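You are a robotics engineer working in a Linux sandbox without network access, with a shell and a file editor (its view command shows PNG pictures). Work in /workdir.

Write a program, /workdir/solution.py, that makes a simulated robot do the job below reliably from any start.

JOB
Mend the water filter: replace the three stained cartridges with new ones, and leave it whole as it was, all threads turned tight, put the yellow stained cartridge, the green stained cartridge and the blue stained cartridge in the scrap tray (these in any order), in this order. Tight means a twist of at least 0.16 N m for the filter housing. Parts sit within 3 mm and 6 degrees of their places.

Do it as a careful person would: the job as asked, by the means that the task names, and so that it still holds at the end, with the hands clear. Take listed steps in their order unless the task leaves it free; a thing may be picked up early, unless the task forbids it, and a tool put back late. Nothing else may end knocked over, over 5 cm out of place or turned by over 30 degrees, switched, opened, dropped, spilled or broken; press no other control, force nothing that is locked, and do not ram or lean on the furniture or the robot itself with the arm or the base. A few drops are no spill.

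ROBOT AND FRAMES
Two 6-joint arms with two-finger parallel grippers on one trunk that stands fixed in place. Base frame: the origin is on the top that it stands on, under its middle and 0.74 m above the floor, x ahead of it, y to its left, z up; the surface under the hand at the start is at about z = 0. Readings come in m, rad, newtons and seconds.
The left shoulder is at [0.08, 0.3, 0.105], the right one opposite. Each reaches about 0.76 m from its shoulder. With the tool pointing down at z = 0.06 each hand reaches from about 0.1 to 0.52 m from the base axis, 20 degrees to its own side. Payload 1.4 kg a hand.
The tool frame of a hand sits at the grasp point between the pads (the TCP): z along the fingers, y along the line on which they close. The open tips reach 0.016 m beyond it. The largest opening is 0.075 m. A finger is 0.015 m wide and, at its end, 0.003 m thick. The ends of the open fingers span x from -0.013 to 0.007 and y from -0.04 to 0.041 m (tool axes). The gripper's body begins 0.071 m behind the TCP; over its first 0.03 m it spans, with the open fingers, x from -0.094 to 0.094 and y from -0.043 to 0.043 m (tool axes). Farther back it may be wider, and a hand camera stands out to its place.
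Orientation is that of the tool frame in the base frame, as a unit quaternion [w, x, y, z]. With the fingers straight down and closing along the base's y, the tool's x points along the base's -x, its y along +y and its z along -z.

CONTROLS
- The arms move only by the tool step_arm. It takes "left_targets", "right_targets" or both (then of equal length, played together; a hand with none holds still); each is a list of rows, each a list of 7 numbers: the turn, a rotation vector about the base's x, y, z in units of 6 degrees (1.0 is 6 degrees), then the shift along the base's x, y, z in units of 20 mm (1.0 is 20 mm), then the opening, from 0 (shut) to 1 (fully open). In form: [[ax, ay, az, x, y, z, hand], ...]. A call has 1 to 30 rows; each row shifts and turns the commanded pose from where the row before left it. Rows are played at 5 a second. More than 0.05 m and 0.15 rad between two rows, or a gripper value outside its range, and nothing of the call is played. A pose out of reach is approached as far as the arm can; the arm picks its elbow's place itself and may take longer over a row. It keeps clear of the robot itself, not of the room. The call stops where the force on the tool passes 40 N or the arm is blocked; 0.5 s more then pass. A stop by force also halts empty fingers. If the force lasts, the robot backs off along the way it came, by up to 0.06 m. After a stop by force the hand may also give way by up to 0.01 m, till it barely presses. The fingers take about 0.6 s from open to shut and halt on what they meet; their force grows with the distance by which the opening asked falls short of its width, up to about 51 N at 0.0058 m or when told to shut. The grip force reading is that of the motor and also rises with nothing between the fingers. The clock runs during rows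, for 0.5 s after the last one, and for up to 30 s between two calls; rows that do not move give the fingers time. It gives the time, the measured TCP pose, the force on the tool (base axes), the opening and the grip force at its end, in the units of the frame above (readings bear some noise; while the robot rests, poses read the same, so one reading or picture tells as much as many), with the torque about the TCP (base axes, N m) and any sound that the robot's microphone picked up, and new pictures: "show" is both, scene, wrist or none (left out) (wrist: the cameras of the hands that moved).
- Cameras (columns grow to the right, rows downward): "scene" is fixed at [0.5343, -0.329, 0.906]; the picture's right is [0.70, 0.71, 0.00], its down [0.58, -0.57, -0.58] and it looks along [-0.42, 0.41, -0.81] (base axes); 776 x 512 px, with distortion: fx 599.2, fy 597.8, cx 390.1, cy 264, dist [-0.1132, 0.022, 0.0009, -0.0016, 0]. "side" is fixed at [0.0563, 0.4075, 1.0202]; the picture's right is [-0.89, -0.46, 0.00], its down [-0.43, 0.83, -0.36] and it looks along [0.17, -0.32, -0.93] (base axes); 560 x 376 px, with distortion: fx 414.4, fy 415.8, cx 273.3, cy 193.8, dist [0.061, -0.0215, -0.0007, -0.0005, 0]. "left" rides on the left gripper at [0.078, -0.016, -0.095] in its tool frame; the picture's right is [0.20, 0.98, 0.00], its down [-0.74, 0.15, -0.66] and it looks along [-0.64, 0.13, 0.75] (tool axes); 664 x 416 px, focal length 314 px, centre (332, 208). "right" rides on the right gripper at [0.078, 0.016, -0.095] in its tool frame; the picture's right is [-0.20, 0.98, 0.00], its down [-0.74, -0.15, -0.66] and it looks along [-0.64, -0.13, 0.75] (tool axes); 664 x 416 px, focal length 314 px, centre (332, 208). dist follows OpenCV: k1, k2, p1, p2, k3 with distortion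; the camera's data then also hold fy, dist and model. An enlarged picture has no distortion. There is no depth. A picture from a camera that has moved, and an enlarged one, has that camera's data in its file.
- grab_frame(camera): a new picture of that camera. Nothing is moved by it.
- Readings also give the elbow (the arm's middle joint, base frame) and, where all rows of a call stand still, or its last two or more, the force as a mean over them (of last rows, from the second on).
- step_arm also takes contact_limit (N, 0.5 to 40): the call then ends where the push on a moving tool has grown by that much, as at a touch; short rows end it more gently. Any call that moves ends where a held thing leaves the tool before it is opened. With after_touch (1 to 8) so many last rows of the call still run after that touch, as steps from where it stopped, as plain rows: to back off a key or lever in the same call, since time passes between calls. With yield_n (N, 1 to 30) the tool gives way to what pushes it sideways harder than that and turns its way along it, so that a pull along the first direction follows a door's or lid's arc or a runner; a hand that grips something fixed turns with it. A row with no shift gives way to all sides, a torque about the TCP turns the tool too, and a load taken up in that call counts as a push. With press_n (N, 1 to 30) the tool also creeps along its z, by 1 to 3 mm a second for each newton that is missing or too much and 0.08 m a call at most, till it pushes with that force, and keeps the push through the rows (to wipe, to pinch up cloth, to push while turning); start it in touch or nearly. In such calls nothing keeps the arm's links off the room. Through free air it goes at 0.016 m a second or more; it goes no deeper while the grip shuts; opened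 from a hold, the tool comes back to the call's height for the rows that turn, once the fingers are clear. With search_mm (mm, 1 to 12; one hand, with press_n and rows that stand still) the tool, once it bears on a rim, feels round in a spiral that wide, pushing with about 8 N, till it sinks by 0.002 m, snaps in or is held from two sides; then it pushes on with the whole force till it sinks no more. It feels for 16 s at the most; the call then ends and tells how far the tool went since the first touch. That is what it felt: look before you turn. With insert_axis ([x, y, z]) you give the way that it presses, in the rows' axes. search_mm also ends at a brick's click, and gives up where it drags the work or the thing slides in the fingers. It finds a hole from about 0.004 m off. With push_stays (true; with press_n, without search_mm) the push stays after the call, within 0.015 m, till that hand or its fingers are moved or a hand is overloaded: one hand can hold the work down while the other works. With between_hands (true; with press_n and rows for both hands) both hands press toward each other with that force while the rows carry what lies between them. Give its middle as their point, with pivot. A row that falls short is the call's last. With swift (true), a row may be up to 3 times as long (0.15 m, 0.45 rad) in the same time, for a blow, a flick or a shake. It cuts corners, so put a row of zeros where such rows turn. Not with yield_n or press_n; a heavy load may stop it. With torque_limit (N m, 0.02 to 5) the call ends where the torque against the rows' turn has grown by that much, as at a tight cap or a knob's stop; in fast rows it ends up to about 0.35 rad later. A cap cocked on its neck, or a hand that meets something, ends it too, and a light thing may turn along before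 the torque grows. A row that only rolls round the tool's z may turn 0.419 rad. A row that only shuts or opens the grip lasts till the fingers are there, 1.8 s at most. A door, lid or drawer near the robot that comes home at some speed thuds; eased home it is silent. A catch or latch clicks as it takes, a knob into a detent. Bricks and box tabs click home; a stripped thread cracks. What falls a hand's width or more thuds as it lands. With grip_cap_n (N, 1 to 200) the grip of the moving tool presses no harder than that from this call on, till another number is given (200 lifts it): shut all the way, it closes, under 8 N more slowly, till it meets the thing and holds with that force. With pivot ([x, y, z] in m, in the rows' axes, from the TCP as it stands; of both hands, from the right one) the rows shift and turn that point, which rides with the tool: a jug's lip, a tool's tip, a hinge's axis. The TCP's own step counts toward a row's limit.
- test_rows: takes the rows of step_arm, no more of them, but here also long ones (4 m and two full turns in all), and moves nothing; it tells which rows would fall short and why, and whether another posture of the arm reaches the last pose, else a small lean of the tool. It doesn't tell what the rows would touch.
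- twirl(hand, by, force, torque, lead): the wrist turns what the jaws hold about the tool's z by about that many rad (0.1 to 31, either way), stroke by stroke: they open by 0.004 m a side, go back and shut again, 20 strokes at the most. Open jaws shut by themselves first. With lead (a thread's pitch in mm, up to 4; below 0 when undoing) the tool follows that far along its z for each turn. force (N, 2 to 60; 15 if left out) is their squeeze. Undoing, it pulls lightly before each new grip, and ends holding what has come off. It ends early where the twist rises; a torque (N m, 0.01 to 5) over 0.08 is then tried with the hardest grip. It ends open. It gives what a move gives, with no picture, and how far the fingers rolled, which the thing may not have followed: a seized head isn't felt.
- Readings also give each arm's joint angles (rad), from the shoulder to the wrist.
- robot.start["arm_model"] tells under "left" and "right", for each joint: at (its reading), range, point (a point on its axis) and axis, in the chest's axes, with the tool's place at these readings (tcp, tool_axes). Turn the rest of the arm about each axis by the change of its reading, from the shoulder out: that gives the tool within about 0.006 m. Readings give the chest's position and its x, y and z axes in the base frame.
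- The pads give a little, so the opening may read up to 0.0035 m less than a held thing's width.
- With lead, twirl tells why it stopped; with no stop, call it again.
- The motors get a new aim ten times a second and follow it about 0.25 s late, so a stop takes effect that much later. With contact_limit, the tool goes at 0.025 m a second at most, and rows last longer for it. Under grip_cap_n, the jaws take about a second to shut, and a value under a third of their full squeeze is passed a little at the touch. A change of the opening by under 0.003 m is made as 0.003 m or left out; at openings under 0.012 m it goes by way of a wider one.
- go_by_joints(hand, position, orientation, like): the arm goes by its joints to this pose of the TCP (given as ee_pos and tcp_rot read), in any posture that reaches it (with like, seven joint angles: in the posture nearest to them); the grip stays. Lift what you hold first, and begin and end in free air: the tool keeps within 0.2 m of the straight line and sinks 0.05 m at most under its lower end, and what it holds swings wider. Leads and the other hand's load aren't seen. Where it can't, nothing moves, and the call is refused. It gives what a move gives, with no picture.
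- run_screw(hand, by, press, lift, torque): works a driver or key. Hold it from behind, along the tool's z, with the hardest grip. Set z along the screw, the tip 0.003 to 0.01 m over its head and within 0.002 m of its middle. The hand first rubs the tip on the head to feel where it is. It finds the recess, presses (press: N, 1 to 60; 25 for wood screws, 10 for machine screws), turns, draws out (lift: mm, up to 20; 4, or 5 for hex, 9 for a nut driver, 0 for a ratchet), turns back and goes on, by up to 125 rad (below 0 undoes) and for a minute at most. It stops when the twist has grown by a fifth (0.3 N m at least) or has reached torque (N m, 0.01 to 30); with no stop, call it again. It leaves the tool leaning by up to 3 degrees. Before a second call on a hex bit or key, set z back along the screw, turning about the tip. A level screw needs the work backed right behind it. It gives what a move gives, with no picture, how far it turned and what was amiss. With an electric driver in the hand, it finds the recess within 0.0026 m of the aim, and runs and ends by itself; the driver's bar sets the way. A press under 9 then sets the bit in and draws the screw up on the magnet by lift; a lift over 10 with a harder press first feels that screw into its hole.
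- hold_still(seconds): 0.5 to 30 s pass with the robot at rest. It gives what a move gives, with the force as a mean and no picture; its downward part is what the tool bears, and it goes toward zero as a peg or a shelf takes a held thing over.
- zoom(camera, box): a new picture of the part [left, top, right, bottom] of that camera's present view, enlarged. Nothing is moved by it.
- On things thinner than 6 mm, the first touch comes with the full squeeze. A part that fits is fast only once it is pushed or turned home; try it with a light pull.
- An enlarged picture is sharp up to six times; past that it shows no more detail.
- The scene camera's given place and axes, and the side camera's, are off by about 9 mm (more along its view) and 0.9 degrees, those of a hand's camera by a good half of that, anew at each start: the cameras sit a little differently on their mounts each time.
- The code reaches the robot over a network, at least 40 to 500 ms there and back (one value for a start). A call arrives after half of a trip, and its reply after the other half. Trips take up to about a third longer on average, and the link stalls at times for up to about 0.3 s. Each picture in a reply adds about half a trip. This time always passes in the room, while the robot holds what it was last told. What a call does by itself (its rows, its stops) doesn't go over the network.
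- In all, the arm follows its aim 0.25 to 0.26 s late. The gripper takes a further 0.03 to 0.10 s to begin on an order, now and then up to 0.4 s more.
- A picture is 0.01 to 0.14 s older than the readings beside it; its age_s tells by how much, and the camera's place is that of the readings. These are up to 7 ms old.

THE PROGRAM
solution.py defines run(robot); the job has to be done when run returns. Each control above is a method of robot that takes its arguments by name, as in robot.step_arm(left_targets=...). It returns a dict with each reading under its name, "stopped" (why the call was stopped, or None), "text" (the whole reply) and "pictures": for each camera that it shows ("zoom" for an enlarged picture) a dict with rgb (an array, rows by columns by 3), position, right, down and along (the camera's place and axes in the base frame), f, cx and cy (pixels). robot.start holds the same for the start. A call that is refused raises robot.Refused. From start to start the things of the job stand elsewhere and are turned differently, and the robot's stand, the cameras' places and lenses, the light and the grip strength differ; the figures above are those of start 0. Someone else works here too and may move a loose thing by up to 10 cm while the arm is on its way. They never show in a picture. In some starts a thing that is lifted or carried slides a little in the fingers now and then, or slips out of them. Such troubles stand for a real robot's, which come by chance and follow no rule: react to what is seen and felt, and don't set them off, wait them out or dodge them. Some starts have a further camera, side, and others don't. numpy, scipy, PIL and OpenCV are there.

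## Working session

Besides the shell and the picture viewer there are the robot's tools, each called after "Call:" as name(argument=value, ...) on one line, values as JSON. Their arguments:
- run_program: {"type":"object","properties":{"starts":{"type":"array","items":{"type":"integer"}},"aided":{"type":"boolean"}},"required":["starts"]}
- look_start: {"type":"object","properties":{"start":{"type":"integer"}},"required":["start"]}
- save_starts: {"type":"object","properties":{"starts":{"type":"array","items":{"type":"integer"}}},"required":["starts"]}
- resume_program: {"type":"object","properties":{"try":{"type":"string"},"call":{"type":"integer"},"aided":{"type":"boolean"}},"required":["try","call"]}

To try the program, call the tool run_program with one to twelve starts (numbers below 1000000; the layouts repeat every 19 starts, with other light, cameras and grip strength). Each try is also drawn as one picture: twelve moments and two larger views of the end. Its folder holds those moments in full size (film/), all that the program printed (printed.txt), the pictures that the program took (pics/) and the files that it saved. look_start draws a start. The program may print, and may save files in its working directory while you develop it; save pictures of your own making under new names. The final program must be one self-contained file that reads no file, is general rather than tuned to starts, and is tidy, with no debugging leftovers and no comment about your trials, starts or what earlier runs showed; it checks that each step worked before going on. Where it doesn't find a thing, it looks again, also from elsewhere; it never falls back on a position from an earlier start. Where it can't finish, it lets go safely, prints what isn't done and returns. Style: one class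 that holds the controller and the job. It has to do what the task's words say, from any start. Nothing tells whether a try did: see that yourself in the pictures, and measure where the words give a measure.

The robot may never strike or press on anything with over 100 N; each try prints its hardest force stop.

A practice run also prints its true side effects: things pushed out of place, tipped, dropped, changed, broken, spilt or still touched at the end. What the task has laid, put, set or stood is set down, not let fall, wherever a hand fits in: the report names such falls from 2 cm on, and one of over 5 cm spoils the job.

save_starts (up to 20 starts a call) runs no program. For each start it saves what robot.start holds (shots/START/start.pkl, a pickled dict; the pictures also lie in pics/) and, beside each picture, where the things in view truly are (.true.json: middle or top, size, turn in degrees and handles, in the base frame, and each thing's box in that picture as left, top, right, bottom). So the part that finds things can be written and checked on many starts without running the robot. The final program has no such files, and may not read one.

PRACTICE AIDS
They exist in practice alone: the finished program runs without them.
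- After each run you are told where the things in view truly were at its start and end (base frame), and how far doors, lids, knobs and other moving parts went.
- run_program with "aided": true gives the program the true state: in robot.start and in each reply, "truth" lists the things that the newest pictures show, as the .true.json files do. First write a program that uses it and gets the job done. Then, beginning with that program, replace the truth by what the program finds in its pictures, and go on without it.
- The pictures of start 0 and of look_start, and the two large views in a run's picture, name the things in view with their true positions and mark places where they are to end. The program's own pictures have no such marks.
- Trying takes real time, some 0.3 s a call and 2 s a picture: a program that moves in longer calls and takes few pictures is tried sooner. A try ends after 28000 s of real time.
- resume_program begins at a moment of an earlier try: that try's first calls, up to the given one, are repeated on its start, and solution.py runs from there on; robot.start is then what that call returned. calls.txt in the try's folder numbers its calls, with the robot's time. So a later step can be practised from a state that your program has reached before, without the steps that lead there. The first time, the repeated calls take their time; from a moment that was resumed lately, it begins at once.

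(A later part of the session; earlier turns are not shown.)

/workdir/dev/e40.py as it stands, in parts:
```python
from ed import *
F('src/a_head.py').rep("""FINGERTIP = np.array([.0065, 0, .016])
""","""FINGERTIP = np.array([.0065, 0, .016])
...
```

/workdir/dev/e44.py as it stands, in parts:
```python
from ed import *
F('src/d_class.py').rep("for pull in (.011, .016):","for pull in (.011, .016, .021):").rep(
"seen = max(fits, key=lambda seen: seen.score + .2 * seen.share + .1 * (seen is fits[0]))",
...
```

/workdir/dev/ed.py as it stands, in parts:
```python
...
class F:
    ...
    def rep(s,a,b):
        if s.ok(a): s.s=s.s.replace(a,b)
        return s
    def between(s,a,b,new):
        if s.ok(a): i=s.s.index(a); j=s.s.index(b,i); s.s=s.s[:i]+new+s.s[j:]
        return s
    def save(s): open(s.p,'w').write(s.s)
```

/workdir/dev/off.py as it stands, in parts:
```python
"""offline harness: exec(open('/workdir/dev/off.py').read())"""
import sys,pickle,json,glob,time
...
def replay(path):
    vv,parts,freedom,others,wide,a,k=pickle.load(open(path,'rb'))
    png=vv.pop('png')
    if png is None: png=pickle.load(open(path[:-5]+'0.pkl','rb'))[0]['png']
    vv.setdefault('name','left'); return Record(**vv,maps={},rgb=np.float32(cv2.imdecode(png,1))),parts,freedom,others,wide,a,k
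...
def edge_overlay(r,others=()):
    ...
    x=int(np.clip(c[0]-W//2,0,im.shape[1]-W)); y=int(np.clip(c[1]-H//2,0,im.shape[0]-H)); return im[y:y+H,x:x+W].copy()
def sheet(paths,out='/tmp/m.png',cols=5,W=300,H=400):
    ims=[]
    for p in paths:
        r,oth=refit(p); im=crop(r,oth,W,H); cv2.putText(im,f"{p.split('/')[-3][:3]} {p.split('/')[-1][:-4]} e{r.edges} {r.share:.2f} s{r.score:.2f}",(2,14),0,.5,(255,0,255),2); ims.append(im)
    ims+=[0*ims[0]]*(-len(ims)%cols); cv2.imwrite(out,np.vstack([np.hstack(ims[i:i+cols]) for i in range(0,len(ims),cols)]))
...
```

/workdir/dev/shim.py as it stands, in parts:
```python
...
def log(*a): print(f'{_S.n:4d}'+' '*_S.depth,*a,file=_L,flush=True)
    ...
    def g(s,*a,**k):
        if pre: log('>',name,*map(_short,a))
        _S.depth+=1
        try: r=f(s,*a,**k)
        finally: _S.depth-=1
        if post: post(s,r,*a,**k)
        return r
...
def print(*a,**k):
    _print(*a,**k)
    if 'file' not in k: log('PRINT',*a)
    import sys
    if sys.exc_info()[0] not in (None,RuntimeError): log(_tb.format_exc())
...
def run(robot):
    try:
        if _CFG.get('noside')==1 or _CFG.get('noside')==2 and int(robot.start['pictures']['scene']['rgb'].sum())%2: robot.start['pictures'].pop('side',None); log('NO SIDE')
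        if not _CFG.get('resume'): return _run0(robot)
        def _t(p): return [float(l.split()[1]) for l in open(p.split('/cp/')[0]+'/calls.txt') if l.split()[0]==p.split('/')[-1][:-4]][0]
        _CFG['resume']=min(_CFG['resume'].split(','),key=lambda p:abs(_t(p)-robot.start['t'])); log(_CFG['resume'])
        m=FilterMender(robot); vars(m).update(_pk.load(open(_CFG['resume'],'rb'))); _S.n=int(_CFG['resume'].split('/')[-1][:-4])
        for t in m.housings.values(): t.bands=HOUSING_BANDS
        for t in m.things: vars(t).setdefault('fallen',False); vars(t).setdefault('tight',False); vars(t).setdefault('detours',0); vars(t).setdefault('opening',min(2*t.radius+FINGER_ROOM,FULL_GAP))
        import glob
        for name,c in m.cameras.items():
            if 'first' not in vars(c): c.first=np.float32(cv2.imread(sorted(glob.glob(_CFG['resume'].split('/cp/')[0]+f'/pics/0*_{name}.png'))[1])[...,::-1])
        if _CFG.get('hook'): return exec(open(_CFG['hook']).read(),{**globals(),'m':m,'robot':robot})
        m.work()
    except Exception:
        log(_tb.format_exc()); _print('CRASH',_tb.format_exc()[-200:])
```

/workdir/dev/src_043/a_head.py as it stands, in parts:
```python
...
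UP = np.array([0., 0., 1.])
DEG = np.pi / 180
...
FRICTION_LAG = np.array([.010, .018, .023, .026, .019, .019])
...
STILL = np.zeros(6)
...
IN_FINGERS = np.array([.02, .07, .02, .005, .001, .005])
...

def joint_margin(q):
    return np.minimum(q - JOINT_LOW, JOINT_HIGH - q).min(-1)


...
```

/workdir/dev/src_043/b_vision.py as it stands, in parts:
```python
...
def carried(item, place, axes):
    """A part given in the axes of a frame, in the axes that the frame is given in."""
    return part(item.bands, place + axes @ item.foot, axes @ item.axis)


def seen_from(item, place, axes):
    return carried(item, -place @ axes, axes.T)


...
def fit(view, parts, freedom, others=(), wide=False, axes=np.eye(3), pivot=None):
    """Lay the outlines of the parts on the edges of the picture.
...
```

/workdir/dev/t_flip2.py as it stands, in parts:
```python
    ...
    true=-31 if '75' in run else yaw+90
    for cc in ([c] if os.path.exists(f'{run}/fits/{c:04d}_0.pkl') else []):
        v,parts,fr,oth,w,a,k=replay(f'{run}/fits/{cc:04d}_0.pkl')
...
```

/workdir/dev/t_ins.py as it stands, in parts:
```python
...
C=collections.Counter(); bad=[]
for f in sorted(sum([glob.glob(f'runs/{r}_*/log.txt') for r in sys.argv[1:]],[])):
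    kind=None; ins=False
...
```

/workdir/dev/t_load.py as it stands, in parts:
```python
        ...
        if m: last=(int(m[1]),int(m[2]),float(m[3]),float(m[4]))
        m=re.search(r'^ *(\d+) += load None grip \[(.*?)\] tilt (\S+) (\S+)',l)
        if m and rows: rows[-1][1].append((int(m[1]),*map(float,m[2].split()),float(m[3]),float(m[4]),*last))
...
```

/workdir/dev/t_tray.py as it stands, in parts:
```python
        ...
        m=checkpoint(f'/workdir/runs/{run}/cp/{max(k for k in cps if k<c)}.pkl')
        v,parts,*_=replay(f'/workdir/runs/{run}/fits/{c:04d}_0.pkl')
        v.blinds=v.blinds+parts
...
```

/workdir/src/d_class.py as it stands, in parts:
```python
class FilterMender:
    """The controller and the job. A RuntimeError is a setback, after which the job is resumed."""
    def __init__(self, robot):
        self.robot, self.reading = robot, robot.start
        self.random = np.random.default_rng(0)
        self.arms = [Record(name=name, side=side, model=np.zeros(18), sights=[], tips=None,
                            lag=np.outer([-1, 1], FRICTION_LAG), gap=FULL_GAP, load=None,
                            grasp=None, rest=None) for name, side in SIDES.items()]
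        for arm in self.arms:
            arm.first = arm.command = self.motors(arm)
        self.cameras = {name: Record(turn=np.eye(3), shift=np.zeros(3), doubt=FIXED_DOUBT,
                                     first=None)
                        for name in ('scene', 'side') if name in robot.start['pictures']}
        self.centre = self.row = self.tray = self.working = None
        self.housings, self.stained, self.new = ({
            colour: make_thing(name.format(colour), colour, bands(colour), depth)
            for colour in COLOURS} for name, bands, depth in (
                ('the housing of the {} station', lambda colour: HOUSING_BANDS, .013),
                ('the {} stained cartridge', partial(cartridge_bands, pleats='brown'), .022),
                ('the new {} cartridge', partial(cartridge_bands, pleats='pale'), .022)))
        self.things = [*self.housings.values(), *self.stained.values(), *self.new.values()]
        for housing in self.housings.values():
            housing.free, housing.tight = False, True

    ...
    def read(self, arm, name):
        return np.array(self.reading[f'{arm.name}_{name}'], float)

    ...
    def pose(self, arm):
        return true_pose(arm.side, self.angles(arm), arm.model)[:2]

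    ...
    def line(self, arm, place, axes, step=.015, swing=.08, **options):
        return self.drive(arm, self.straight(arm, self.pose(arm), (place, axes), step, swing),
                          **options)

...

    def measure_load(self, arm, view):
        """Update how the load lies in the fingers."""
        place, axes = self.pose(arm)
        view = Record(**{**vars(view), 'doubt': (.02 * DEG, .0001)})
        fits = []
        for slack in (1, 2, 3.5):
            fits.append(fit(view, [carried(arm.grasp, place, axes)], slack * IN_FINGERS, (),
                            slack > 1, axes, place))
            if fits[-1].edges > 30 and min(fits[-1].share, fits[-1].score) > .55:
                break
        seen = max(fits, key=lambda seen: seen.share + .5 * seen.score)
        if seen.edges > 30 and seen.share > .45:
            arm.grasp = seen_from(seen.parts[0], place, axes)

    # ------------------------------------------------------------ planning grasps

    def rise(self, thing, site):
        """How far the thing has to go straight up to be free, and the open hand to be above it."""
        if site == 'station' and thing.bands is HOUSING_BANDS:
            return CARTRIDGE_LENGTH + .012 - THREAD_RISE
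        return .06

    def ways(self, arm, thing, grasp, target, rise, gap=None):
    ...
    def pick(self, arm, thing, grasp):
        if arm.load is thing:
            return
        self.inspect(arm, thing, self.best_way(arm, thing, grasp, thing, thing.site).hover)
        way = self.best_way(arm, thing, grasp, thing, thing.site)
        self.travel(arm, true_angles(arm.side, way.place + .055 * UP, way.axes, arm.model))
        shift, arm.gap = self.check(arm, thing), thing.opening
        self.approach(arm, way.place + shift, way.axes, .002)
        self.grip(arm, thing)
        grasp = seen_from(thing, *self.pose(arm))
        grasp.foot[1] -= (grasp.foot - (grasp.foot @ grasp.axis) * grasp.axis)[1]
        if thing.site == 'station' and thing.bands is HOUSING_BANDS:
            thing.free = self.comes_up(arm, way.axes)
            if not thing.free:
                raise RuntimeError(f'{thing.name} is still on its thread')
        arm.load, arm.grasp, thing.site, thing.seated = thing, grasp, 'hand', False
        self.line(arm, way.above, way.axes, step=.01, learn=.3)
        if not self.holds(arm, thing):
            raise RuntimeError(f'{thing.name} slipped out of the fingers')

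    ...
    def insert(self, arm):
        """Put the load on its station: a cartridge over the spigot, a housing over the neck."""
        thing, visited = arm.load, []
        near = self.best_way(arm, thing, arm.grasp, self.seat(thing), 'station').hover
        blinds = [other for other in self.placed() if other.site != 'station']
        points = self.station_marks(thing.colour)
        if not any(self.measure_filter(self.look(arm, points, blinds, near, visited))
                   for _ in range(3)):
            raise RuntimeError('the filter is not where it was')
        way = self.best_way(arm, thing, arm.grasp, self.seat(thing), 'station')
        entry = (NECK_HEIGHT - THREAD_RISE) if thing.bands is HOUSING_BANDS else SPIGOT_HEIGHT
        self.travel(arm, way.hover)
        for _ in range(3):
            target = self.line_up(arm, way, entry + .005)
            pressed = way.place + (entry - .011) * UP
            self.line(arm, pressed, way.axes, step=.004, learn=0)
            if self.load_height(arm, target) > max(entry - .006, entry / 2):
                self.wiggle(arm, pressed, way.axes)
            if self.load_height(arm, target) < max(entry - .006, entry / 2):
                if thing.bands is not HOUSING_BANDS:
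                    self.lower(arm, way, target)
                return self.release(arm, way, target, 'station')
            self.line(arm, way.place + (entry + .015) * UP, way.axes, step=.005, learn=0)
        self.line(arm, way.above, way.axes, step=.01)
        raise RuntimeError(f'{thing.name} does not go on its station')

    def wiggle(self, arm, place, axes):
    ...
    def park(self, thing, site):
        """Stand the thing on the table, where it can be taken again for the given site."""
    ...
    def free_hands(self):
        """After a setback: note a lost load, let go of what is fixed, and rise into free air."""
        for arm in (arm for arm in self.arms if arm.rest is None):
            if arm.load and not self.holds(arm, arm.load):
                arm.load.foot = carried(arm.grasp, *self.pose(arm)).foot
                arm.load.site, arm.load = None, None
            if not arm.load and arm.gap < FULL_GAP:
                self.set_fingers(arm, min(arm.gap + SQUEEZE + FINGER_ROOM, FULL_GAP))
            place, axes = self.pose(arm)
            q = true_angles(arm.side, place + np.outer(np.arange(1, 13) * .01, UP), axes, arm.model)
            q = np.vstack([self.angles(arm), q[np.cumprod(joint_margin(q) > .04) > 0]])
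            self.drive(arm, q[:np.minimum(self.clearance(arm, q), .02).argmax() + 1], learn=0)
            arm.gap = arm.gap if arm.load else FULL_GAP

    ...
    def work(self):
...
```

```bash
cd /workdir && cat > dev/e45.py <<'EOF'
from ed import *
f=F('src/d_class.py')
f.between('    def measure_load(self, arm, view):','    # ------------------------------------------------------------ planning grasps','''    def measure_load(self, arm, view):
        """Update how the load lies in the fingers, unless it still fits as it was last seen."""
        place, axes = self.pose(arm)
        view = Record(**{**vars(view), 'doubt': (.02 * DEG, .0001)})
        fits = [fit(view, [carried(arm.grasp, place, axes)], STILL)]
        for grasp, slack in ((arm.grasp, 1), (arm.first_grasp, 2), (arm.first_grasp, 3.5)):
            fits.append(fit(view, [carried(grasp, place, axes)], slack * IN_FINGERS, (), slack > 1,
                            axes, place))
            if any(seen.edges > 30 and min(seen.share, seen.score) > .55 for seen in fits):
                break
        seen = max(fits, key=lambda seen: seen.share + .5 * seen.score + .15 * (seen is fits[0]))
        if seen is not fits[0] and seen.edges > 30 and seen.share > .45:
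            arm.grasp = seen_from(seen.parts[0], place, axes)

''')
f.rep("grasp=None, rest=None) for name","grasp=None, first_grasp=None, rest=None) for name")
f.rep("""        arm.load, arm.grasp, thing.site, thing.seated = thing, grasp, 'hand', False
""","""        arm.load, arm.grasp, arm.first_grasp = thing, grasp, grasp
        thing.site, thing.seated = 'hand', False
""")
f.save()
EOF
cd dev && cat ed.py && python e45.py && cd .. && sed -n '/def measure_load/,/planning grasps/p' src/d_class.py && cat > dev/t_load2.py <<'EOF'
exec(open('/workdir/dev/off.py').read())
import re,os
np.set_printoptions(precision=1)
def seqs(run):
    out=[]
    for l in open(run+'/log.txt'):
        m=re.search(r'^ *(\d+) +> pick (\w+) (.*) part',l)
        if m: out.append((m[3],[]))
        m=re.search(r'^ *(\d+) += load None',l)
        if m and out: out[-1][1].append(int(m[1]))
    return out
def redo(run,name,calls):
    arm=Record(grasp=None); m=Record(); txt=[]
    for c in calls:
        v,parts,fr,oth,w,a,k=replay(f'{run}/fits/{c:04d}_0.pkl'); axes,place=a
        if arm.grasp is None: arm.grasp=arm.first_grasp=seen_from(parts[0],place,axes)
        m.pose=lambda arm:(place,axes); before=arm.grasp
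        FilterMender.measure_load(m,arm,v); g=arm.grasp; h=.105 if 'housing' in name else .073; p=(g.foot+g.axis*h)*1e3
        txt.append(f'{c}: '+('same' if g is before else f'{p[0]:.1f} {p[2]:.1f} t{np.arctan2(-g.axis[0],-g.axis[2])/DEG:.1f} foot{g.foot*1e3}'))
    print(run[5:],name[4:22],' | '.join(txt),flush=True)
for run in sys.argv[1:]:
    for name,calls in seqs(run)[:12]:
        if len(calls)>1 and 'housing' in name: redo(run,name,calls[:8])
EOF
python dev/t_load2.py runs/039_start84 runs/039_start85 runs/039_start77 runs/039_start80 runs/038_start66 runs/038_start59 2>&1 | cut -c1-260
```

```text
"""edit helper: from ed import *  (misses are reported, not fatal)"""
class F:
    def __init__(s,p): s.p='/workdir/'+p; s.s=open(s.p).read()
    def ok(s,a):
        if s.s.count(a)!=1: print('MISS',s.p,s.s.count(a),repr(a[:90]))
        return s.s.count(a)==1
    def rep(s,a,b):
        if s.ok(a): s.s=s.s.replace(a,b)
        return s
    def between(s,a,b,new):
        if s.ok(a): i=s.s.index(a); j=s.s.index(b,i); s.s=s.s[:i]+new+s.s[j:]
        return s
    def save(s): open(s.p,'w').write(s.s)
    def measure_load(self, arm, view):
        """Update how the load lies in the fingers, unless it still fits as it was last seen."""
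        place, axes = self.pose(arm)
        view = Record(**{**vars(view), 'doubt': (.02 * DEG, .0001)})
        fits = [fit(view, [carried(arm.grasp, place, axes)], STILL)]
        for grasp, slack in ((arm.grasp, 1), (arm.first_grasp, 2), (arm.first_grasp, 3.5)):
            fits.append(fit(view, [carried(grasp, place, axes)], slack * IN_FINGERS, (), slack > 1,
                            axes, place))
            if any(seen.edges > 30 and min(seen.share, seen.score) > .55 for seen in fits):
                break
        seen = max(fits, key=lambda seen: seen.share + .5 * seen.score + .15 * (seen is fits[0]))
        if seen is not fits[0] and seen.edges > 30 and seen.share > .45:
            arm.grasp = seen_from(seen.parts[0], place, axes)

    # ------------------------------------------------------------ planning grasps
039_start84 housing of the blu 213: 0.1 -2.3 t40.8 foot[68.7 -0.  77.2] | 218: same | 222: same | 225: same | 227: same | 235: same | 240: same | 242: -1.4 -0.4 t45.8 foot[73.8 -0.2 72.8]
039_start84 housing of the blu 287: same | 293: same | 298: same | 303: same
039_start84 housing of the blu 308: same | 314: same | 319: same
039_start84 housing of the blu 331: same | 337: same | 342: same | 347: same
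039_start84 housing of the blu 355: same | 361: same | 366: same | 371: same | 376: same | 384: same | 389: same | 394: same
039_start84 housing of the blu 429: same | 435: same | 440: same | 445: same | 450: same | 458: same | 463: same | 468: same
039_start85 housing of the blu 211: -0.5 -4.3 t35.4 foot[60.3 -1.6 81.3] | 217: same | 220: 0.2 -4.8 t36.5 foot[62.7 -2.1 79.6] | 225: -0.3 -4.3 t37.2 foot[63.3 -2.3 79.3] | 228: same
039_start85 housing of the gre 396: -1.4 -0.7 t30.2 foot[51.4 -0.  90. ] | 401: same | 404: same
039_start85 housing of the yel 564: 2.9 -1.0 t31.7 foot[58.2 -0.1 88.3] | 568: same
039_start77 housing of the blu 200: same | 204: same
039_start77 housing of the gre 388: 2.2 -1.4 t31.1 foot[56.5 -1.3 88.5] | 393: 2.5 -0.3 t31.9 foot[58.   0.6 88.8] | 395: same
039_start80 housing of the blu 207: -1.2 -0.2 t35.1 foot[59.2 -0.7 85.6] | 213: 0.6 2.7 t34.8 foot[60.4 -0.9 88.9]
039_start80 housing of the gre 437: 0.3 -0.1 t30.1 foot[53.  -0.  90.7] | 441: same
039_start80 housing of the yel 637: 0.2 1.4 t29.6 foot[52.1 -0.4 92.6] | 643: same | 645: same
038_start66 housing of the blu 200: -1.4 -1.9 t35.5 foot[59.6 -1.6 83.6] | 206: same | 209: same | 216: -3.4 0.1 t38.4 foot[61.8 -1.4 82.4] | 218: same | 221: same
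038_start66 housing of the gre 384: 0.1 -1.3 t30.0 foot[52.5  0.  89.6] | 389: same
038_start66 housing of the yel 551: 1.8 0.1 t30.8 foot[55.6 -0.  90.2] | 555: same | 557: same
038_start59 housing of the blu 188: same | 193: 0.4 -2.4 t30.6 foot[53.8 -0.3 88. ] | 198: -0.2 -1.7 t31.7 foot[55.  -0.5 87.7]
038_start59 housing of the gre 370: -1.5 -0.9 t30.0 foot[51.  -1.5 90. ] | 374: same
038_start59 housing of the yel 539: 0.7 -2.7 t30.5 foot[54.  -0.2 87.8] | 543: same | 545: same
```

```bash
cd /workdir && cat > dev/t_load3.py <<'EOF'
exec(open('/workdir/dev/off.py').read())
ims=[]
for run,calls in (('039_start85',(211,217,220,225)),('039_start80',(207,213)),('038_start59',(188,193,198)),('039_start77',(388,393,395))):
    g=None
    for c in calls:
        v,parts,fr,oth,w,a,k=replay(f'runs/{run}/fits/{c:04d}_0.pkl'); axes,place=a
        if g is None: r=fit(v,parts,fr,oth,w,*a); g=seen_from(r.parts[0],place,axes)
        r=fit(v,[carried(g,place,axes)],STILL)
        im=edge_overlay(r)[0:560,400:900].copy(); cv2.putText(im,f'{run} {c} {r.share:.2f}',(2,540),0,.7,(255,0,255),2); ims.append(im)
cv2.imwrite('/tmp/m.png',np.vstack([np.hstack(ims[i:i+4]) for i in range(0,len(ims),4)]))
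EOF
python dev/t_load3.py
```

```text
(no output)
```

View /tmp/m.png

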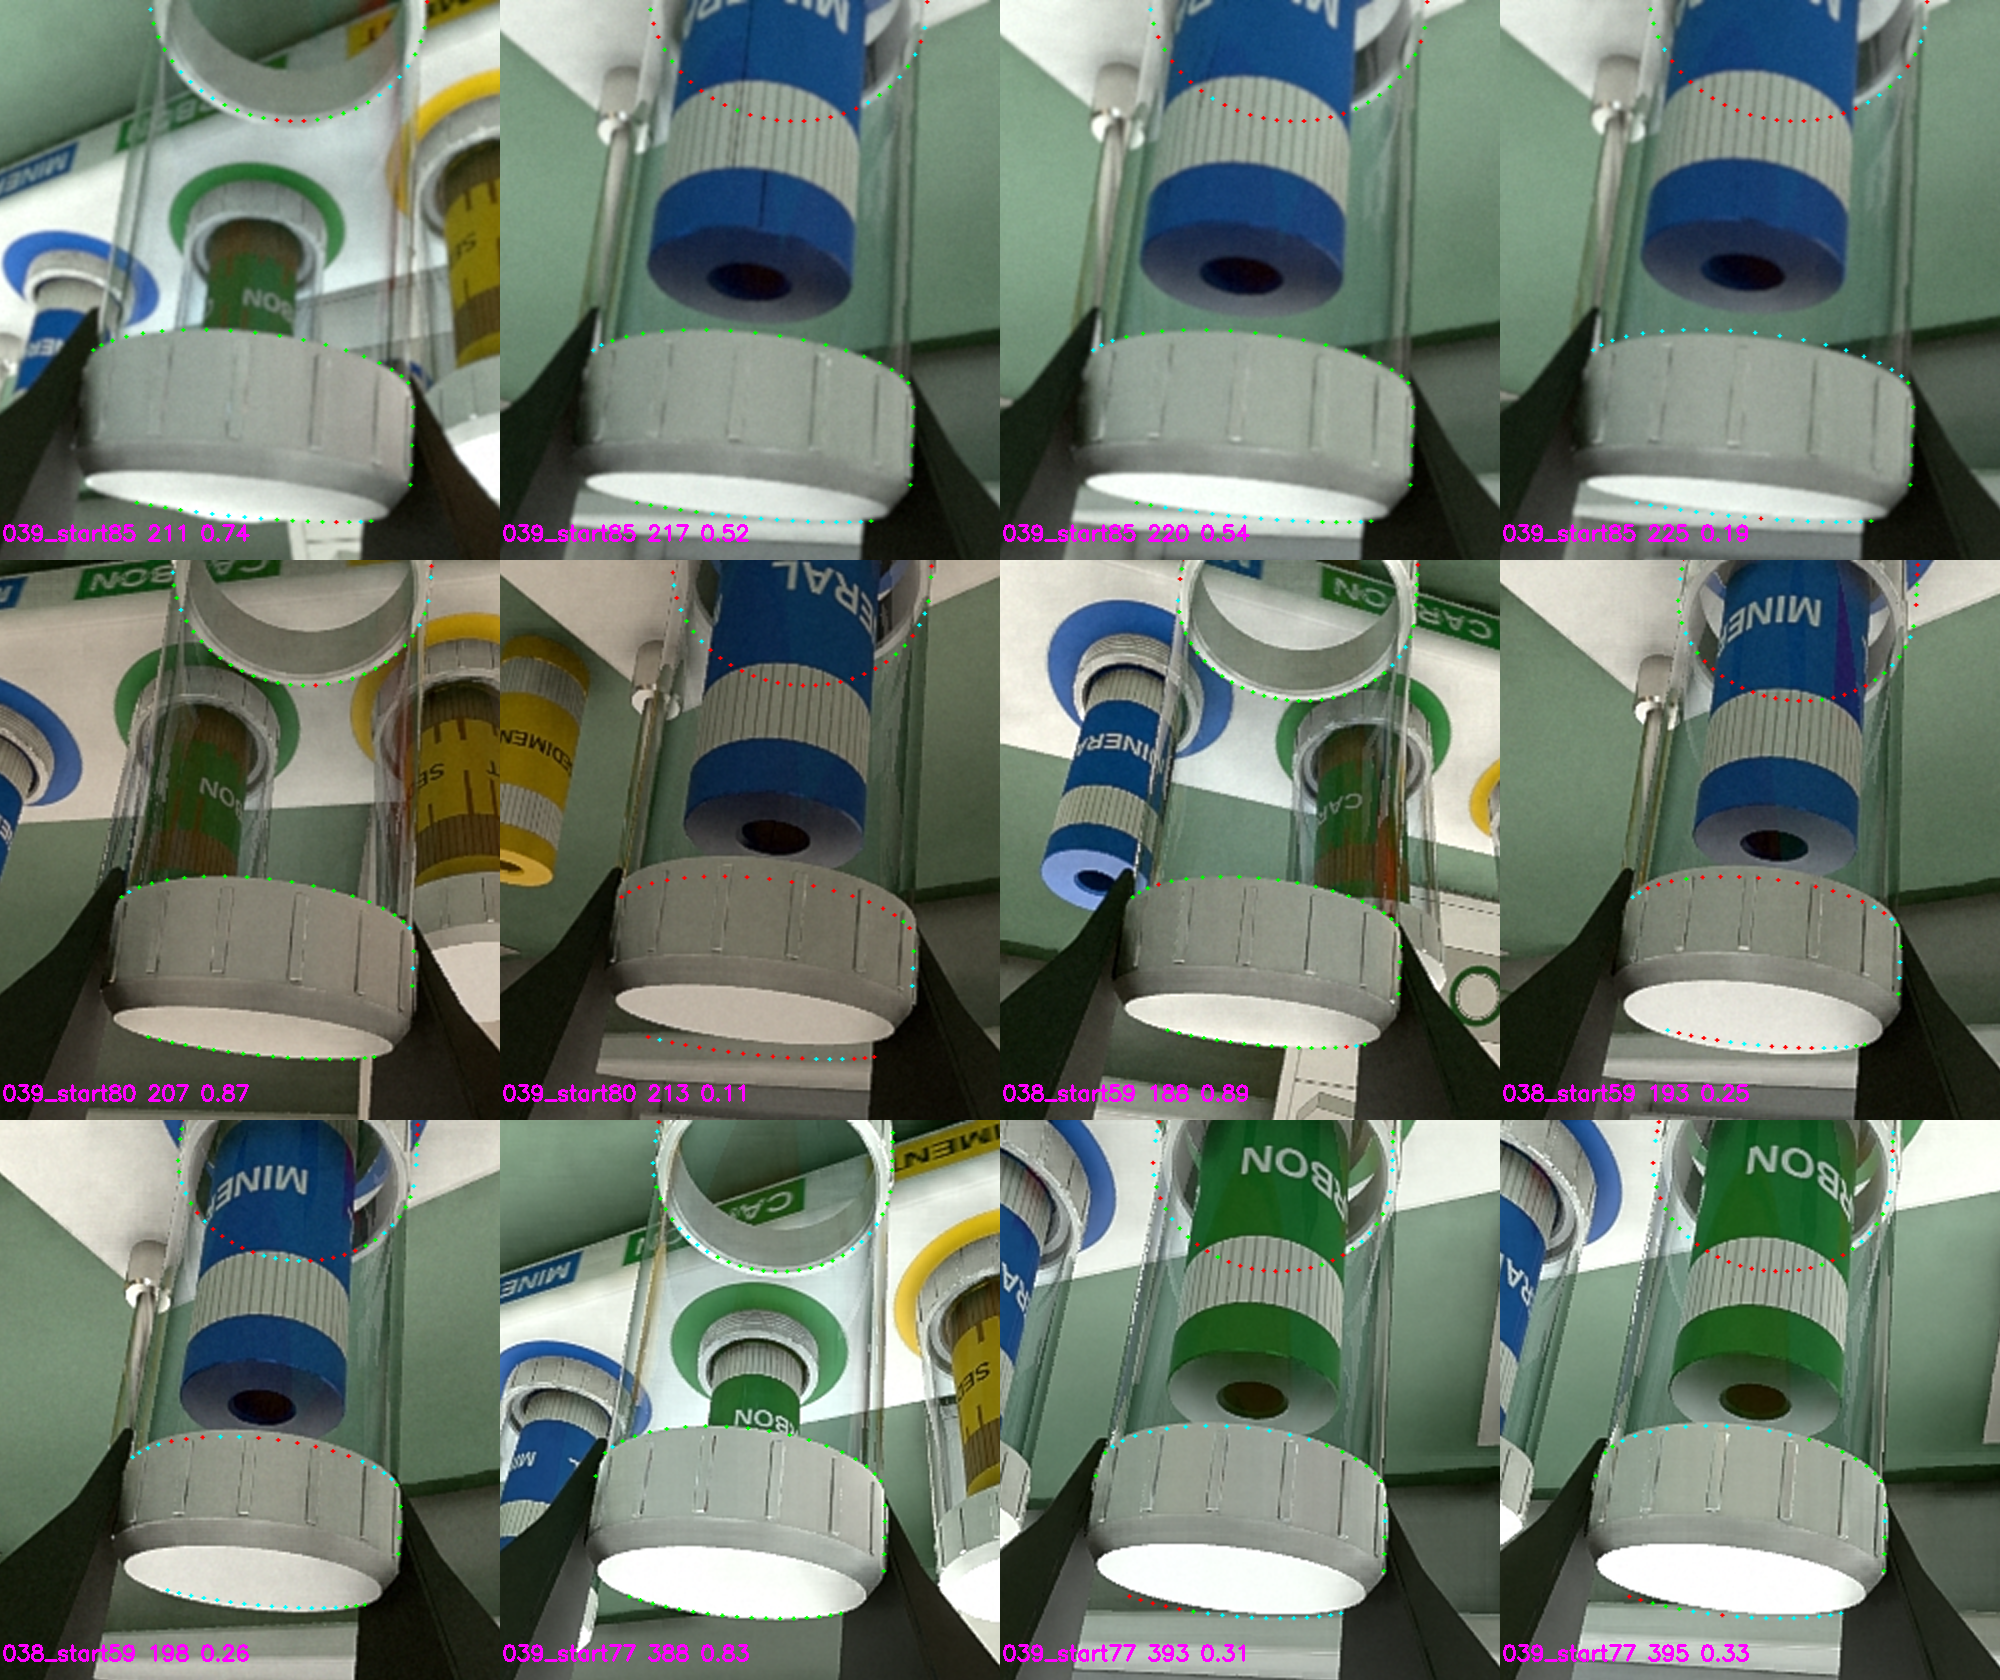

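```bash
cd /workdir && cat > dev/e46.py <<'EOF'
from ed import *
f=F('src/d_class.py')
f.rep("""        seen = max(fits, key=lambda seen: seen.share + .5 * seen.score + .15 * (seen is fits[0]))
""","""        trust = 0 if arm.grasp is arm.first_grasp else .15
        seen = max(fits, key=lambda seen: seen.share + .5 * seen.score + trust * (seen is fits[0]))
""")
f.rep("""        self.line(arm, way.above, way.axes, step=.01)
        raise RuntimeError(f'{thing.name} does not go on its station')
""","""        arm.lag = usual_lags()
        self.line(arm, way.above + .005 * UP, way.axes, step=.01)
        self.park(thing, 'station')
        raise RuntimeError(f'{thing.name} did not go on its station')
""")
f.rep("lag=np.outer([-1, 1], FRICTION_LAG), gap","lag=usual_lags(), gap")
f.rep("""        for arm in (arm for arm in self.arms if arm.rest is None):
""","""        for arm in (arm for arm in self.arms if arm.rest is None):
            arm.lag = usual_lags()
""")
f.save()
F('src/a_head.py').rep("""def joint_margin(q):
""","""def usual_lags():
    \"\"\"How far each joint's command has to lead it, on its way down and on its way up.\"\"\"
    return np.outer([-1, 1], FRICTION_LAG)


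def joint_margin(q):
""").save()
EOF
cd dev && python e46.py && cd .. && sed -i "s/for t in m.things: vars(t).setdefault('fallen',False)/[vars(a).setdefault('first_grasp',a.grasp) for a in m.arms]\n        for t in m.things: vars(t).setdefault('fallen',False)/" dev/shim.py && grep -n "first_grasp" dev/shim.py && ls runs/039_start84/cp | sort -n | tr '\n' ' ' && awk '$1>=505 && $1<=520' runs/039_start77/log.txt | grep -v " fit " | cut -c1-200; grep -n PRINT runs/039_start77/log.txt
```

```text
112:        [vars(a).setdefault('first_grasp',a.grasp) for a in m.arms]
4.pkl 16.pkl 30.pkl 46.pkl 52.pkl 70.pkl 137.pkl 161.pkl 180.pkl 203.pkl 275.pkl 279.pkl 285.pkl 306.pkl 325.pkl 329.pkl 353.pkl 427.pkl 501.pkl 575.pkl 582.pkl 589.pkl 596.pkl 603.pkl 610.pkl 617.pkl 624.pkl 631.pkl 638.pkl 645.pkl 652.pkl  505     = filter True [404.9  77.3  34. ] 89.6
 505    = the yellow stained cartridge station seated True foot [405.1 172.2  34.6] tilt 0.6 hd 143 off [-0.5 -0.1  0.6] TRUE [395. 187.  82.] tilt 0 yaw -90.0 d=[  9.8 -14.5   0.1]
 506   travel l [404.5 172.7 162.6] az -52 tilt 26 e=[ 1.3  0.8 -0. ] clr 27
 507   = check [-0.5  0.4  0. ]  TRUE [395. 187.  82.] tilt 0 yaw -90.0 d=[  9.3 -14.1   0.1]
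 508   line l [404.1 173.1 107.6] e=[ 0.6 -0.8  0.2] er=[-0.1 -0.3 -0.2] F=[ 0. -1.  2.] M=[ 9. 10. 11.] gap=56.0 gf=0
 509   = grip F=[ 0.4 -1.8  6.7] M=[18. 15.  3.] gap=36.0 gf=34
 510   line l [404.6 172.7 167.6] e=[-4.   0.1 -4.5] er=[ 0.1  0.9 -0.4] F=[-4.5  0.1 -4.7] M=[-1. -8.  2.] gap=35.3 gf=29
 510  > set_down left part[175. -25.   0.] table
 511   travel l [175.9 -25.9 133. ] az -45 tilt 25 e=[-1.4  0.1 -2.3] clr 46
 512   = load None grip [16.1 -0.4 28. ] tilt 25.9 1.2 TRUE [164. -10.  71.] tilt 2 yaw -74.0 d=[  7.5 -13.8   2. ]
 513   line l [175.2 -27.2 117.3] e=[1.7 1.3 0.1] er=[ 0.2 -0.   0.2] F=[ 0.  -4.4  1. ] M=[ 9. -1. 10.] gap=35.3 gf=29
 514   line l [175.2 -27.2 103.3] e=[ 0.5 -3.3  4.2] er=[-0.6 -0.2 -0.6] F=[-0.1  1.3  6.4] M=[16.  8.  5.] gap=35.3 gf=29
 515   line l [175.2 -27.2  99.3] e=[ 1.4 -6.4  8.4] er=[-1.2 -0.3 -0.2] F=[0.7 1.  7.5] M=[ 16.  14. -11.] gap=35.3 gf=28
 515   > release left rec part[175. -25.   0.] table
 517    line l [175.2 -27.2 165.3] e=[ 1.1 -1.3  0.6] er=[-0.3  0.3  0.2] F=[-2.   3.2 -2.9] M=[ -6. -10.  -1.] gap=56.3 gf=0
 517    > seek left the yellow stained cartridge .
 518     travel l [148.8   1.2 153.4] az -83 tilt 16 e=[ 0.4 -0.7 -0.7] clr 43
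 519      findings [(0.79, [176.0, -28.0, 49.0])]
 519      = the yellow stained cartridge table seated False foot [175.7 -28.    1.5] tilt 0.1 hd 75 TRUE [168. -14.  48.] tilt 0 yaw -105.0 d=[  7.7 -13.9   1. ]
 519     = the yellow stained cartridge table seated False foot [175.7 -28.    1.5] tilt 0.1 hd 75 TRUE [168. -14.  48.] tilt 0 yaw -105.0 d=[  7.7 -13.9   1. ]
 519 ---- t=1138 real=1543 cpu=58
 519 > transfer the new yellow cartridge station
 519  = plan (0.96,left,part[30.9  0.  66.2],part[405.6 172.3  34. ])
 519  > pick left the new yellow cartridge part[30.9  0.  66.2]
 519   > seek left the new yellow cartridge .
 520    travel l [249.9  49.7 163.2] az -61 tilt 18 e=[-0.2  0.3  0.6] clr 55
766: 548 PRINT Setback: the left arm was stopped in row 7 (left hand): the held thing left the tool; the commanded pose is now the measured one.
1007: 687 PRINT The job is done.
```

```bash
cd /workdir && cat dev/build.py | head -30; cat > dev/h7.py <<'EOF'
# make the first insertion miss by 7 mm, to practise the way out of it
_seat0=FilterMender.seat; _ins0=FilterMender.insert; _k=[0]
def _ins(s,arm):
    _k[0]+=1
    try: return _ins0(s,arm)
    finally: _k[0]+=1
def _seat(s,thing):
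    p=_seat0(s,thing)
    if _k[0]==1: p.foot=p.foot+[.006,.005,0]
    return p
FilterMender.insert=_ins; FilterMender.seat=_seat
m.work()
EOF
python dev/build.py steps=2 resume=039_start84@203
```

```text
import sys,glob
src=''.join(open(f).read() for f in sorted(glob.glob('/workdir/src/*.py')))
cfg=dict(a.split('=') for a in sys.argv[1:] if '=' in a)
if 'resume' in cfg: cfg['resume']=','.join(p if p[0]=='/' else '/workdir/runs/%s/cp/%s.pkl'%tuple(p.split('@')) for p in cfg['resume'].split(','))
for k in cfg:
    if cfg[k].isdigit(): cfg[k]=int(cfg[k])
if 'final' not in sys.argv: src+=f'\n_CFG={cfg!r}\n'+open('/workdir/dev/shim.py').read()
compile(src,'solution.py','exec'); open('/workdir/solution.py','w').write(src); print(len(src.split('\n')),'lines')
2056 lines
```

Call:
resume_program(try="039_start84", call=203, aided=true)

```text
start 84: the program ran to its end; ended at 659 s after 88 calls; force stops 0; side effects: none; picture: runs/040_start84/film.png
truly, at the start (base frame, m): filter cartridge middle [0.224, -0.22, 0.048], turned -95.0 degrees; filter cartridge middle [0.191, -0.374, 0.048], turned 135.0 degrees; filter cartridge middle [0.164, -0.136, 0.048], turned 55.0 degrees; filter housing middle [0.345, 0.087, 0.093], turned -90.0 degrees; filter housing middle [0.345, -0.008, 0.093], turned -90.0 degrees; filter housing middle [0.345, -0.103, 0.093], turned -90.0 degrees; stained cartridge middle [0.345, 0.087, 0.082], turned -90.0 degrees; stained cartridge middle [0.345, -0.008, 0.082], turned -90.0 degrees; stained cartridge middle [0.345, -0.103, 0.082], turned -90.0 degrees; filter scrap top [0.295, 0.265, 0.004], turned -90.0 degrees; scrap tray middle [0.295, 0.265, 0.02], turned -90.0 degrees; leaflet middle [0.541, 0.184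, 0.133], turned -96.0 degrees; filter base middle [0.345, -0.035, 0.085], turned -90.0 degrees; limiter ring middle [0.205, -0.585, 0.005], turned -90.0 degrees; swivel spout middle [0.345, -0.663, 0.052], turned 0.0 degrees; spout rest middle [0.345, -0.663, 0.023], turned 0.0 degrees
truly, at the end (base frame, m): filter cartridge middle [0.224, -0.22, 0.048], turned -95.0 degrees; filter cartridge middle [0.191, -0.374, 0.048], turned 135.0 degrees; filter cartridge middle [0.345, -0.104, 0.082], turned 59.0 degrees; filter housing middle [0.345, 0.087, 0.093], turned -90.0 degrees; filter housing middle [0.345, -0.008, 0.093], turned -90.0 degrees; filter housing middle [0.345, -0.103, 0.093], turned 114.0 degrees; stained cartridge middle [0.345, 0.087, 0.082], turned -90.0 degrees; stained cartridge middle [0.345, -0.008, 0.082], turned -90.0 degrees; stained cartridge middle [0.15, 0.074, 0.048], turned -109.0 degrees; filter scrap top [0.295, 0.265, 0.004], turned -90.0 degrees; limiter ring middle [0.205, -0.585, 0.005], turned -90.0 degrees; glide ring middle [0.205, -0.675, 0.004], turned -90.0 degrees; swivel spout middle [0.345, -0.663, 0.052], turned 0.0 degrees; spout rest middle [0.345, -0.663, 0.023], turned 0.0 degrees; foot ring middle [0.205, -0.775, 0.006], turned -90.0 degrees; scrap tray middle [0.295, 0.265, 0.02], turned -90.0 degrees
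Not done: the new green cartridge is not in the filter; the new yellow cartridge is not in the filter; the blue stained cartridge is not in the scrap tray; the green stained cartridge is not in the scrap tray; the yellow stained cartridge is not in the scrap tray.
```

```bash
cd /workdir && grep -c wiggle runs/040_start84/log.txt; python dev/build.py steps=3 resume=039_start84@203 hook=/workdir/dev/h7.py
```

```text
1
2056 lines
```

Call:
resume_program(try="039_start84", call=203, aided=true)

```text
start 84: the program ran to its end; ended at 784 s after 130 calls; force stops 0; side effects: none; picture: runs/041_start84/film.png
truly, at the start (base frame, m): filter cartridge middle [0.224, -0.22, 0.048], turned -95.0 degrees; filter cartridge middle [0.191, -0.374, 0.048], turned 135.0 degrees; filter cartridge middle [0.164, -0.136, 0.048], turned 55.0 degrees; filter housing middle [0.345, 0.087, 0.093], turned -90.0 degrees; filter housing middle [0.345, -0.008, 0.093], turned -90.0 degrees; filter housing middle [0.345, -0.103, 0.093], turned -90.0 degrees; stained cartridge middle [0.345, 0.087, 0.082], turned -90.0 degrees; stained cartridge middle [0.345, -0.008, 0.082], turned -90.0 degrees; stained cartridge middle [0.345, -0.103, 0.082], turned -90.0 degrees; filter scrap top [0.295, 0.265, 0.004], turned -90.0 degrees; scrap tray middle [0.295, 0.265, 0.02], turned -90.0 degrees; leaflet middle [0.541, 0.184, 0.133], turned -96.0 degrees; filter base middle [0.345, -0.035, 0.085], turned -90.0 degrees; limiter ring middle [0.205, -0.585, 0.005], turned -90.0 degrees; swivel spout middle [0.345, -0.663, 0.052], turned 0.0 degrees; spout rest middle [0.345, -0.663, 0.023], turned 0.0 degrees
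truly, at the end (base frame, m): filter cartridge middle [0.224, -0.22, 0.048], turned -95.0 degrees; filter cartridge middle [0.191, -0.374, 0.048], turned 135.0 degrees; filter cartridge middle [0.345, -0.102, 0.082], turned 69.0 degrees; filter housing middle [0.345, 0.087, 0.093], turned -90.0 degrees; filter housing middle [0.345, -0.008, 0.099], turned 154.0 degrees; filter housing middle [0.345, -0.103, 0.093], turned 94.0 degrees; stained cartridge middle [0.345, 0.087, 0.082], turned -90.0 degrees; stained cartridge middle [0.345, -0.008, 0.082], turned -90.0 degrees; stained cartridge middle [0.15, 0.074, 0.048], turned -109.0 degrees; filter scrap top [0.295, 0.265, 0.004], turned -90.0 degrees; limiter ring middle [0.205, -0.585, 0.005], turned -90.0 degrees; glide ring middle [0.205, -0.675, 0.004], turned -90.0 degrees; swivel spout middle [0.345, -0.663, 0.052], turned 0.0 degrees; spout rest middle [0.345, -0.663, 0.023], turned 0.0 degrees; foot ring middle [0.205, -0.775, 0.006], turned -90.0 degrees; scrap tray middle [0.295, 0.265, 0.02], turned -90.0 degrees
Not done: the new green cartridge is not in the filter; the new yellow cartridge is not in the filter; the housing of the green station is not tight; the blue stained cartridge is not in the scrap tray; the green stained cartridge is not in the scrap tray; the yellow stained cartridge is not in the scrap tray.
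```

```bash
cd /workdir && sed -n '/> insert/,/> release/p' runs/040_start84/log.txt | grep -v " fit " | cut -c1-190; echo; sed -n '/> insert/,/> release/p' runs/041_start84/log.txt | grep -v " fit " | cut -c1-190
```

```text
 210  > insert left
 211   travel l [243.9 -33.4 168.9] az -13 tilt 27 e=[-1.2  0.1 -1.3] clr 53
 212   = load None grip [ 0.9  0.2 -0.4] tilt 39.9 0.2 TRUE [228. -28. 121.] tilt 13 yaw 162.0 d=[ 3.2 -2.4  1.9]
 212   = filter True [347.9 -11.2  34. ] 89.6
 213   travel l [ 347.5 -107.1  246.3] az -60 tilt 40 e=[ 1.4  5.5 -2.9] clr 12
 217    line l [ 347.5 -107.1  156.3] e=[-0.2 -0.8  0.3] er=[ 0.  -0.  -0.3] F=[ 4.4 -7.1  1.8] M=[5. 6. 7.] gap=56.9 gf=27
 218    = load None grip [ 2.   0.2 -1.7] tilt 39.6 0.3 TRUE [ 343. -106.  111.] tilt 1 yaw 114.0 d=[ 3.2  0.3 -0.4]
 218    = filter False [347.9 -11.2  34. ] 89.6
 218   = lined up [-1.   0.2 11.3]
 219   line l [ 348.4 -108.6  140. ] e=[ 4.5 -9.  10.3] er=[-1.9 -1.3 -0.4] F=[-0.3 -0.6  5. ] M=[ 9. 23.  2.] gap=56.9 gf=26
 219   > wiggle left . .
 220   > release left rec part[ 347.3 -106.2   40.3] station

 210  > insert left
 211   travel l [270.4 -22.1 184. ] az -17 tilt 26 e=[-0.3  0.2 -0.3] clr 27
 212   = load None grip [-1.4  0.3 -2.7] tilt 39.9 0.1 TRUE [255. -17. 142.] tilt 14 yaw 107.0 d=[ 4.6 -1.6  0.2]
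 212   = filter True [349.1 -10.   34. ] 89.7
 213   travel l [ 355.1 -100.6  243.1] az -30 tilt 40 e=[-1.5  2.1 -0.1] clr 12
 215    line l [ 355.1 -100.6  153. ] e=[ 0.4  0.2 -1.1] er=[0.2 0.1 0.1] F=[ 3.5 -7.8  1.8] M=[5. 0. 9.] gap=56.9 gf=26
 216    = load None grip [-1.4  0.3 -2.7] tilt 39.9 0.1 TRUE [ 351. -100.  109.] tilt 1 yaw 93.0 d=[ 4.3 -0.1 -0.1]
 216    = filter False [349.1 -10.   34. ] 89.7
 216   = lined up [0.4 0.2 9.6]
 217   line l [ 355.1 -100.6  137. ] e=[ 3.1 -2.1 10.2] er=[-0.9 -0.8 -0.1] F=[ 1.5 -5.8  3.4] M=[13.  7.  4.] gap=57.0 gf=27
 217   > wiggle left . .
 219   line l [ 355.1 -100.6  163. ] e=[ 0.2 -0.1 -0.2] er=[-0.5  0.1  0.3] F=[-2.4  6.2 -4. ] M=[-7.  2. -5.] gap=56.9 gf=27
 220    line l [ 355.1 -100.6  153. ] e=[-0.8 -0.4  0.1] er=[0.1 0.2 0.2] F=[ 4.2 -6.3  1.7] M=[ 8. -4. 10.] gap=56.9 gf=27
 221    = load None grip [-1.4  0.3 -2.7] tilt 39.9 0.1 TRUE [347. -98. 111.] tilt 4 yaw 93.0 d=[ 7.  -2.5 -0.9]
 221    = filter False [349.1 -10.   34. ] 89.7
 221   = lined up [-0.8 -0.4 10.8]
 222   line l [ 355.1 -100.6  137. ] e=[ 3.1 -3.9 10.1] er=[-1.3 -1.  -0.2] F=[ 2.4 -5.4  3.9] M=[5. 7. 2.] gap=56.9 gf=26
 222   > wiggle left . .
 223   > release left rec part[ 354.7 -100.    40.3] station
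```

```bash
cd /workdir && cat > dev/h7.py <<'EOF'
# make the first insertion count as missed, to practise the way out of it
_h0=FilterMender.load_height; _up0=FilterMender.line_up; _k=[0]
def _up(s,*a):
    _k[0]+=1; return _up0(s,*a)
def _h(s,arm,target):
    return _h0(s,arm,target)+(.02 if 0<_k[0]<=3 and target.foot[2]>.02 else 0)
FilterMender.line_up=_up; FilterMender.load_height=_h
m.work()
EOF
python dev/build.py steps=2 resume=039_start84@203 hook=/workdir/dev/h7.py
```

```text
2056 lines
```

Call:
resume_program(try="039_start84", call=203, aided=true)

```text
start 84: the program ran to its end; ended at 651 s after 98 calls; force stops 0; side effects: none; picture: runs/042_start84/film.png
truly, at the start (base frame, m): filter cartridge middle [0.224, -0.22, 0.048], turned -95.0 degrees; filter cartridge middle [0.191, -0.374, 0.048], turned 135.0 degrees; filter cartridge middle [0.164, -0.136, 0.048], turned 55.0 degrees; filter housing middle [0.345, 0.087, 0.093], turned -90.0 degrees; filter housing middle [0.345, -0.008, 0.093], turned -90.0 degrees; filter housing middle [0.345, -0.103, 0.093], turned -90.0 degrees; stained cartridge middle [0.345, 0.087, 0.082], turned -90.0 degrees; stained cartridge middle [0.345, -0.008, 0.082], turned -90.0 degrees; stained cartridge middle [0.345, -0.103, 0.082], turned -90.0 degrees; filter scrap top [0.295, 0.265, 0.004], turned -90.0 degrees; scrap tray middle [0.295, 0.265, 0.02], turned -90.0 degrees; leaflet middle [0.541, 0.184, 0.133], turned -96.0 degrees; filter base middle [0.345, -0.035, 0.085], turned -90.0 degrees; limiter ring middle [0.205, -0.585, 0.005], turned -90.0 degrees; swivel spout middle [0.345, -0.663, 0.052], turned 0.0 degrees; spout rest middle [0.345, -0.663, 0.023], turned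 0.0 degrees
truly, at the end (base frame, m): filter cartridge middle [0.224, -0.22, 0.048], turned -95.0 degrees; filter cartridge middle [0.191, -0.374, 0.048], turned 135.0 degrees; filter cartridge middle [0.329, -0.101, 0.082], turned 36.0 degrees; filter housing middle [0.343, 0.089, 0.093], turned -94.0 degrees; filter housing middle [0.336, -0.005, 0.093], turned -94.0 degrees; filter housing middle [0.329, -0.1, 0.099], turned 126.0 degrees; stained cartridge middle [0.343, 0.09, 0.082], turned -94.0 degrees; stained cartridge middle [0.336, -0.005, 0.082], turned -94.0 degrees; stained cartridge middle [0.15, 0.074, 0.048], turned -109.0 degrees; filter scrap top [0.295, 0.265, 0.004], turned -90.0 degrees; limiter ring middle [0.205, -0.585, 0.005], turned -90.0 degrees; glide ring middle [0.205, -0.675, 0.004], turned -90.0 degrees; swivel spout middle [0.345, -0.663, 0.052], turned 0.0 degrees; spout rest middle [0.345, -0.663, 0.023], turned 0.0 degrees; foot ring middle [0.205, -0.775, 0.006], turned -90.0 degrees; scrap tray middle [0.295, 0.265, 0.02], turned -90.0 degrees
Setback: the housing of the blue station did not go on its station.
Not done: the new green cartridge is not in the filter; the new yellow cartridge is not in the filter; the housing of the blue station is not tight; the blue stained cartridge is not in the scrap tray; the green stained cartridge is not in the scrap tray; the yellow stained cartridge is not in the scrap tray.
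```

```bash
cd /workdir && cat > dev/lint.py <<'EOF'
import ast,re,glob,collections
src=''.join(open(f).read() for f in sorted(glob.glob('/workdir/src/*.py'))); tree=ast.parse(src)
words=collections.Counter(re.findall(r'\w+',src))
for n in ast.walk(tree):
    if isinstance(n,(ast.FunctionDef,ast.ClassDef)) and words[n.name]<2 and n.name not in('run','__init__'): print('unused def',n.name)
    if isinstance(n,ast.alias) and words[n.asname or n.name]<2: print('unused import',n.name)
for n in tree.body:
    if isinstance(n,ast.Assign):
        for t in ast.walk(n):
            if isinstance(t,ast.Name) and isinstance(t.ctx,ast.Store) and words[t.id]<2: print('unused const',t.id)
for f in ast.walk(tree):
    if isinstance(f,ast.FunctionDef):
        st={x.id for x in ast.walk(f) if isinstance(x,ast.Name) and isinstance(x.ctx,ast.Store)}|{a.arg for a in f.args.args}
        ld={x.id for x in ast.walk(f) if isinstance(x,ast.Name) and isinstance(x.ctx,ast.Load)}
        if st-ld-{'_','self'}: print('unused local',f.name,st-ld-{'_','self'})
for f in sorted(glob.glob('/workdir/src/*.py')):
    for i,l in enumerate(open(f),1):
        if len(l.rstrip('\n'))>100: print(f[9:],i,len(l)-1,l.rstrip())
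EOF
python dev/lint.py
```

```text
src/b_vision.py 223 101                          borderMode=cv2.BORDER_REPLICATE)[0] for i in range(0, flat.shape[1], 30000)]
src/b_vision.py 291 102     centres = centres[np.maximum(*(shows(view, bands[0][3], end) * sample(changed, project(view, end))
src/b_vision.py 341 101         lengthwise, crosswise = (np.float32((low[:, k] < steps + half) & (high[:, k] > steps - half))
src/d_class.py 11 101                             grasp=None, first_grasp=None, rest=None) for name, side in SIDES.items()]
src/d_class.py 118 101         start = goal + np.sign(back) * np.maximum(np.abs(back), [.008, .012, .012, .012, .012, .012])
src/d_class.py 218 104             wanted = np.minimum(np.minimum(ends[0] + .04 * gone, ends[1] + .04 * (gone[:, -1:] - gone)),
src/d_class.py 298 106                     thing.foot, thing.axis = centre + axes @ (thing.foot - self.centre), axes @ thing.axis
src/d_class.py 371 101         """How well, from 0 to 1, the thing's outline fits near the guess, and the part that fits."""
src/d_class.py 422 101                 self.settle(thing, [self.examine(self.enlarged(view, middle(item), .15), thing, item)
src/d_class.py 546 101             if seen.edges > (20 if close else 50) and seen.share > .5 and (close or seen.score > .6):
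src/d_class.py 628 104         rim = self.tray.centre + grid(TRAY_RIM * UP, TRAY_HALF + .001, .02) @ about(2, -self.tray.angle)
src/d_class.py 710 105         cost = (np.linalg.norm(feet - self.station(thing.colour), axis=1) + 5 * np.maximum(.07 - room, 0)
src/d_class.py 716 101         """The (merit, arm, grasp, target) for a transfer; onward are the merits of its next goal."""
src/d_class.py 849 101                                     about(2, .2 * np.sin(2 * np.pi * t)) @ axes, arm.model), learn=0)
src/d_class.py 996 101         """Turn to the last axes, and feel into each rise of the twist; tells if the thread ended."""
```

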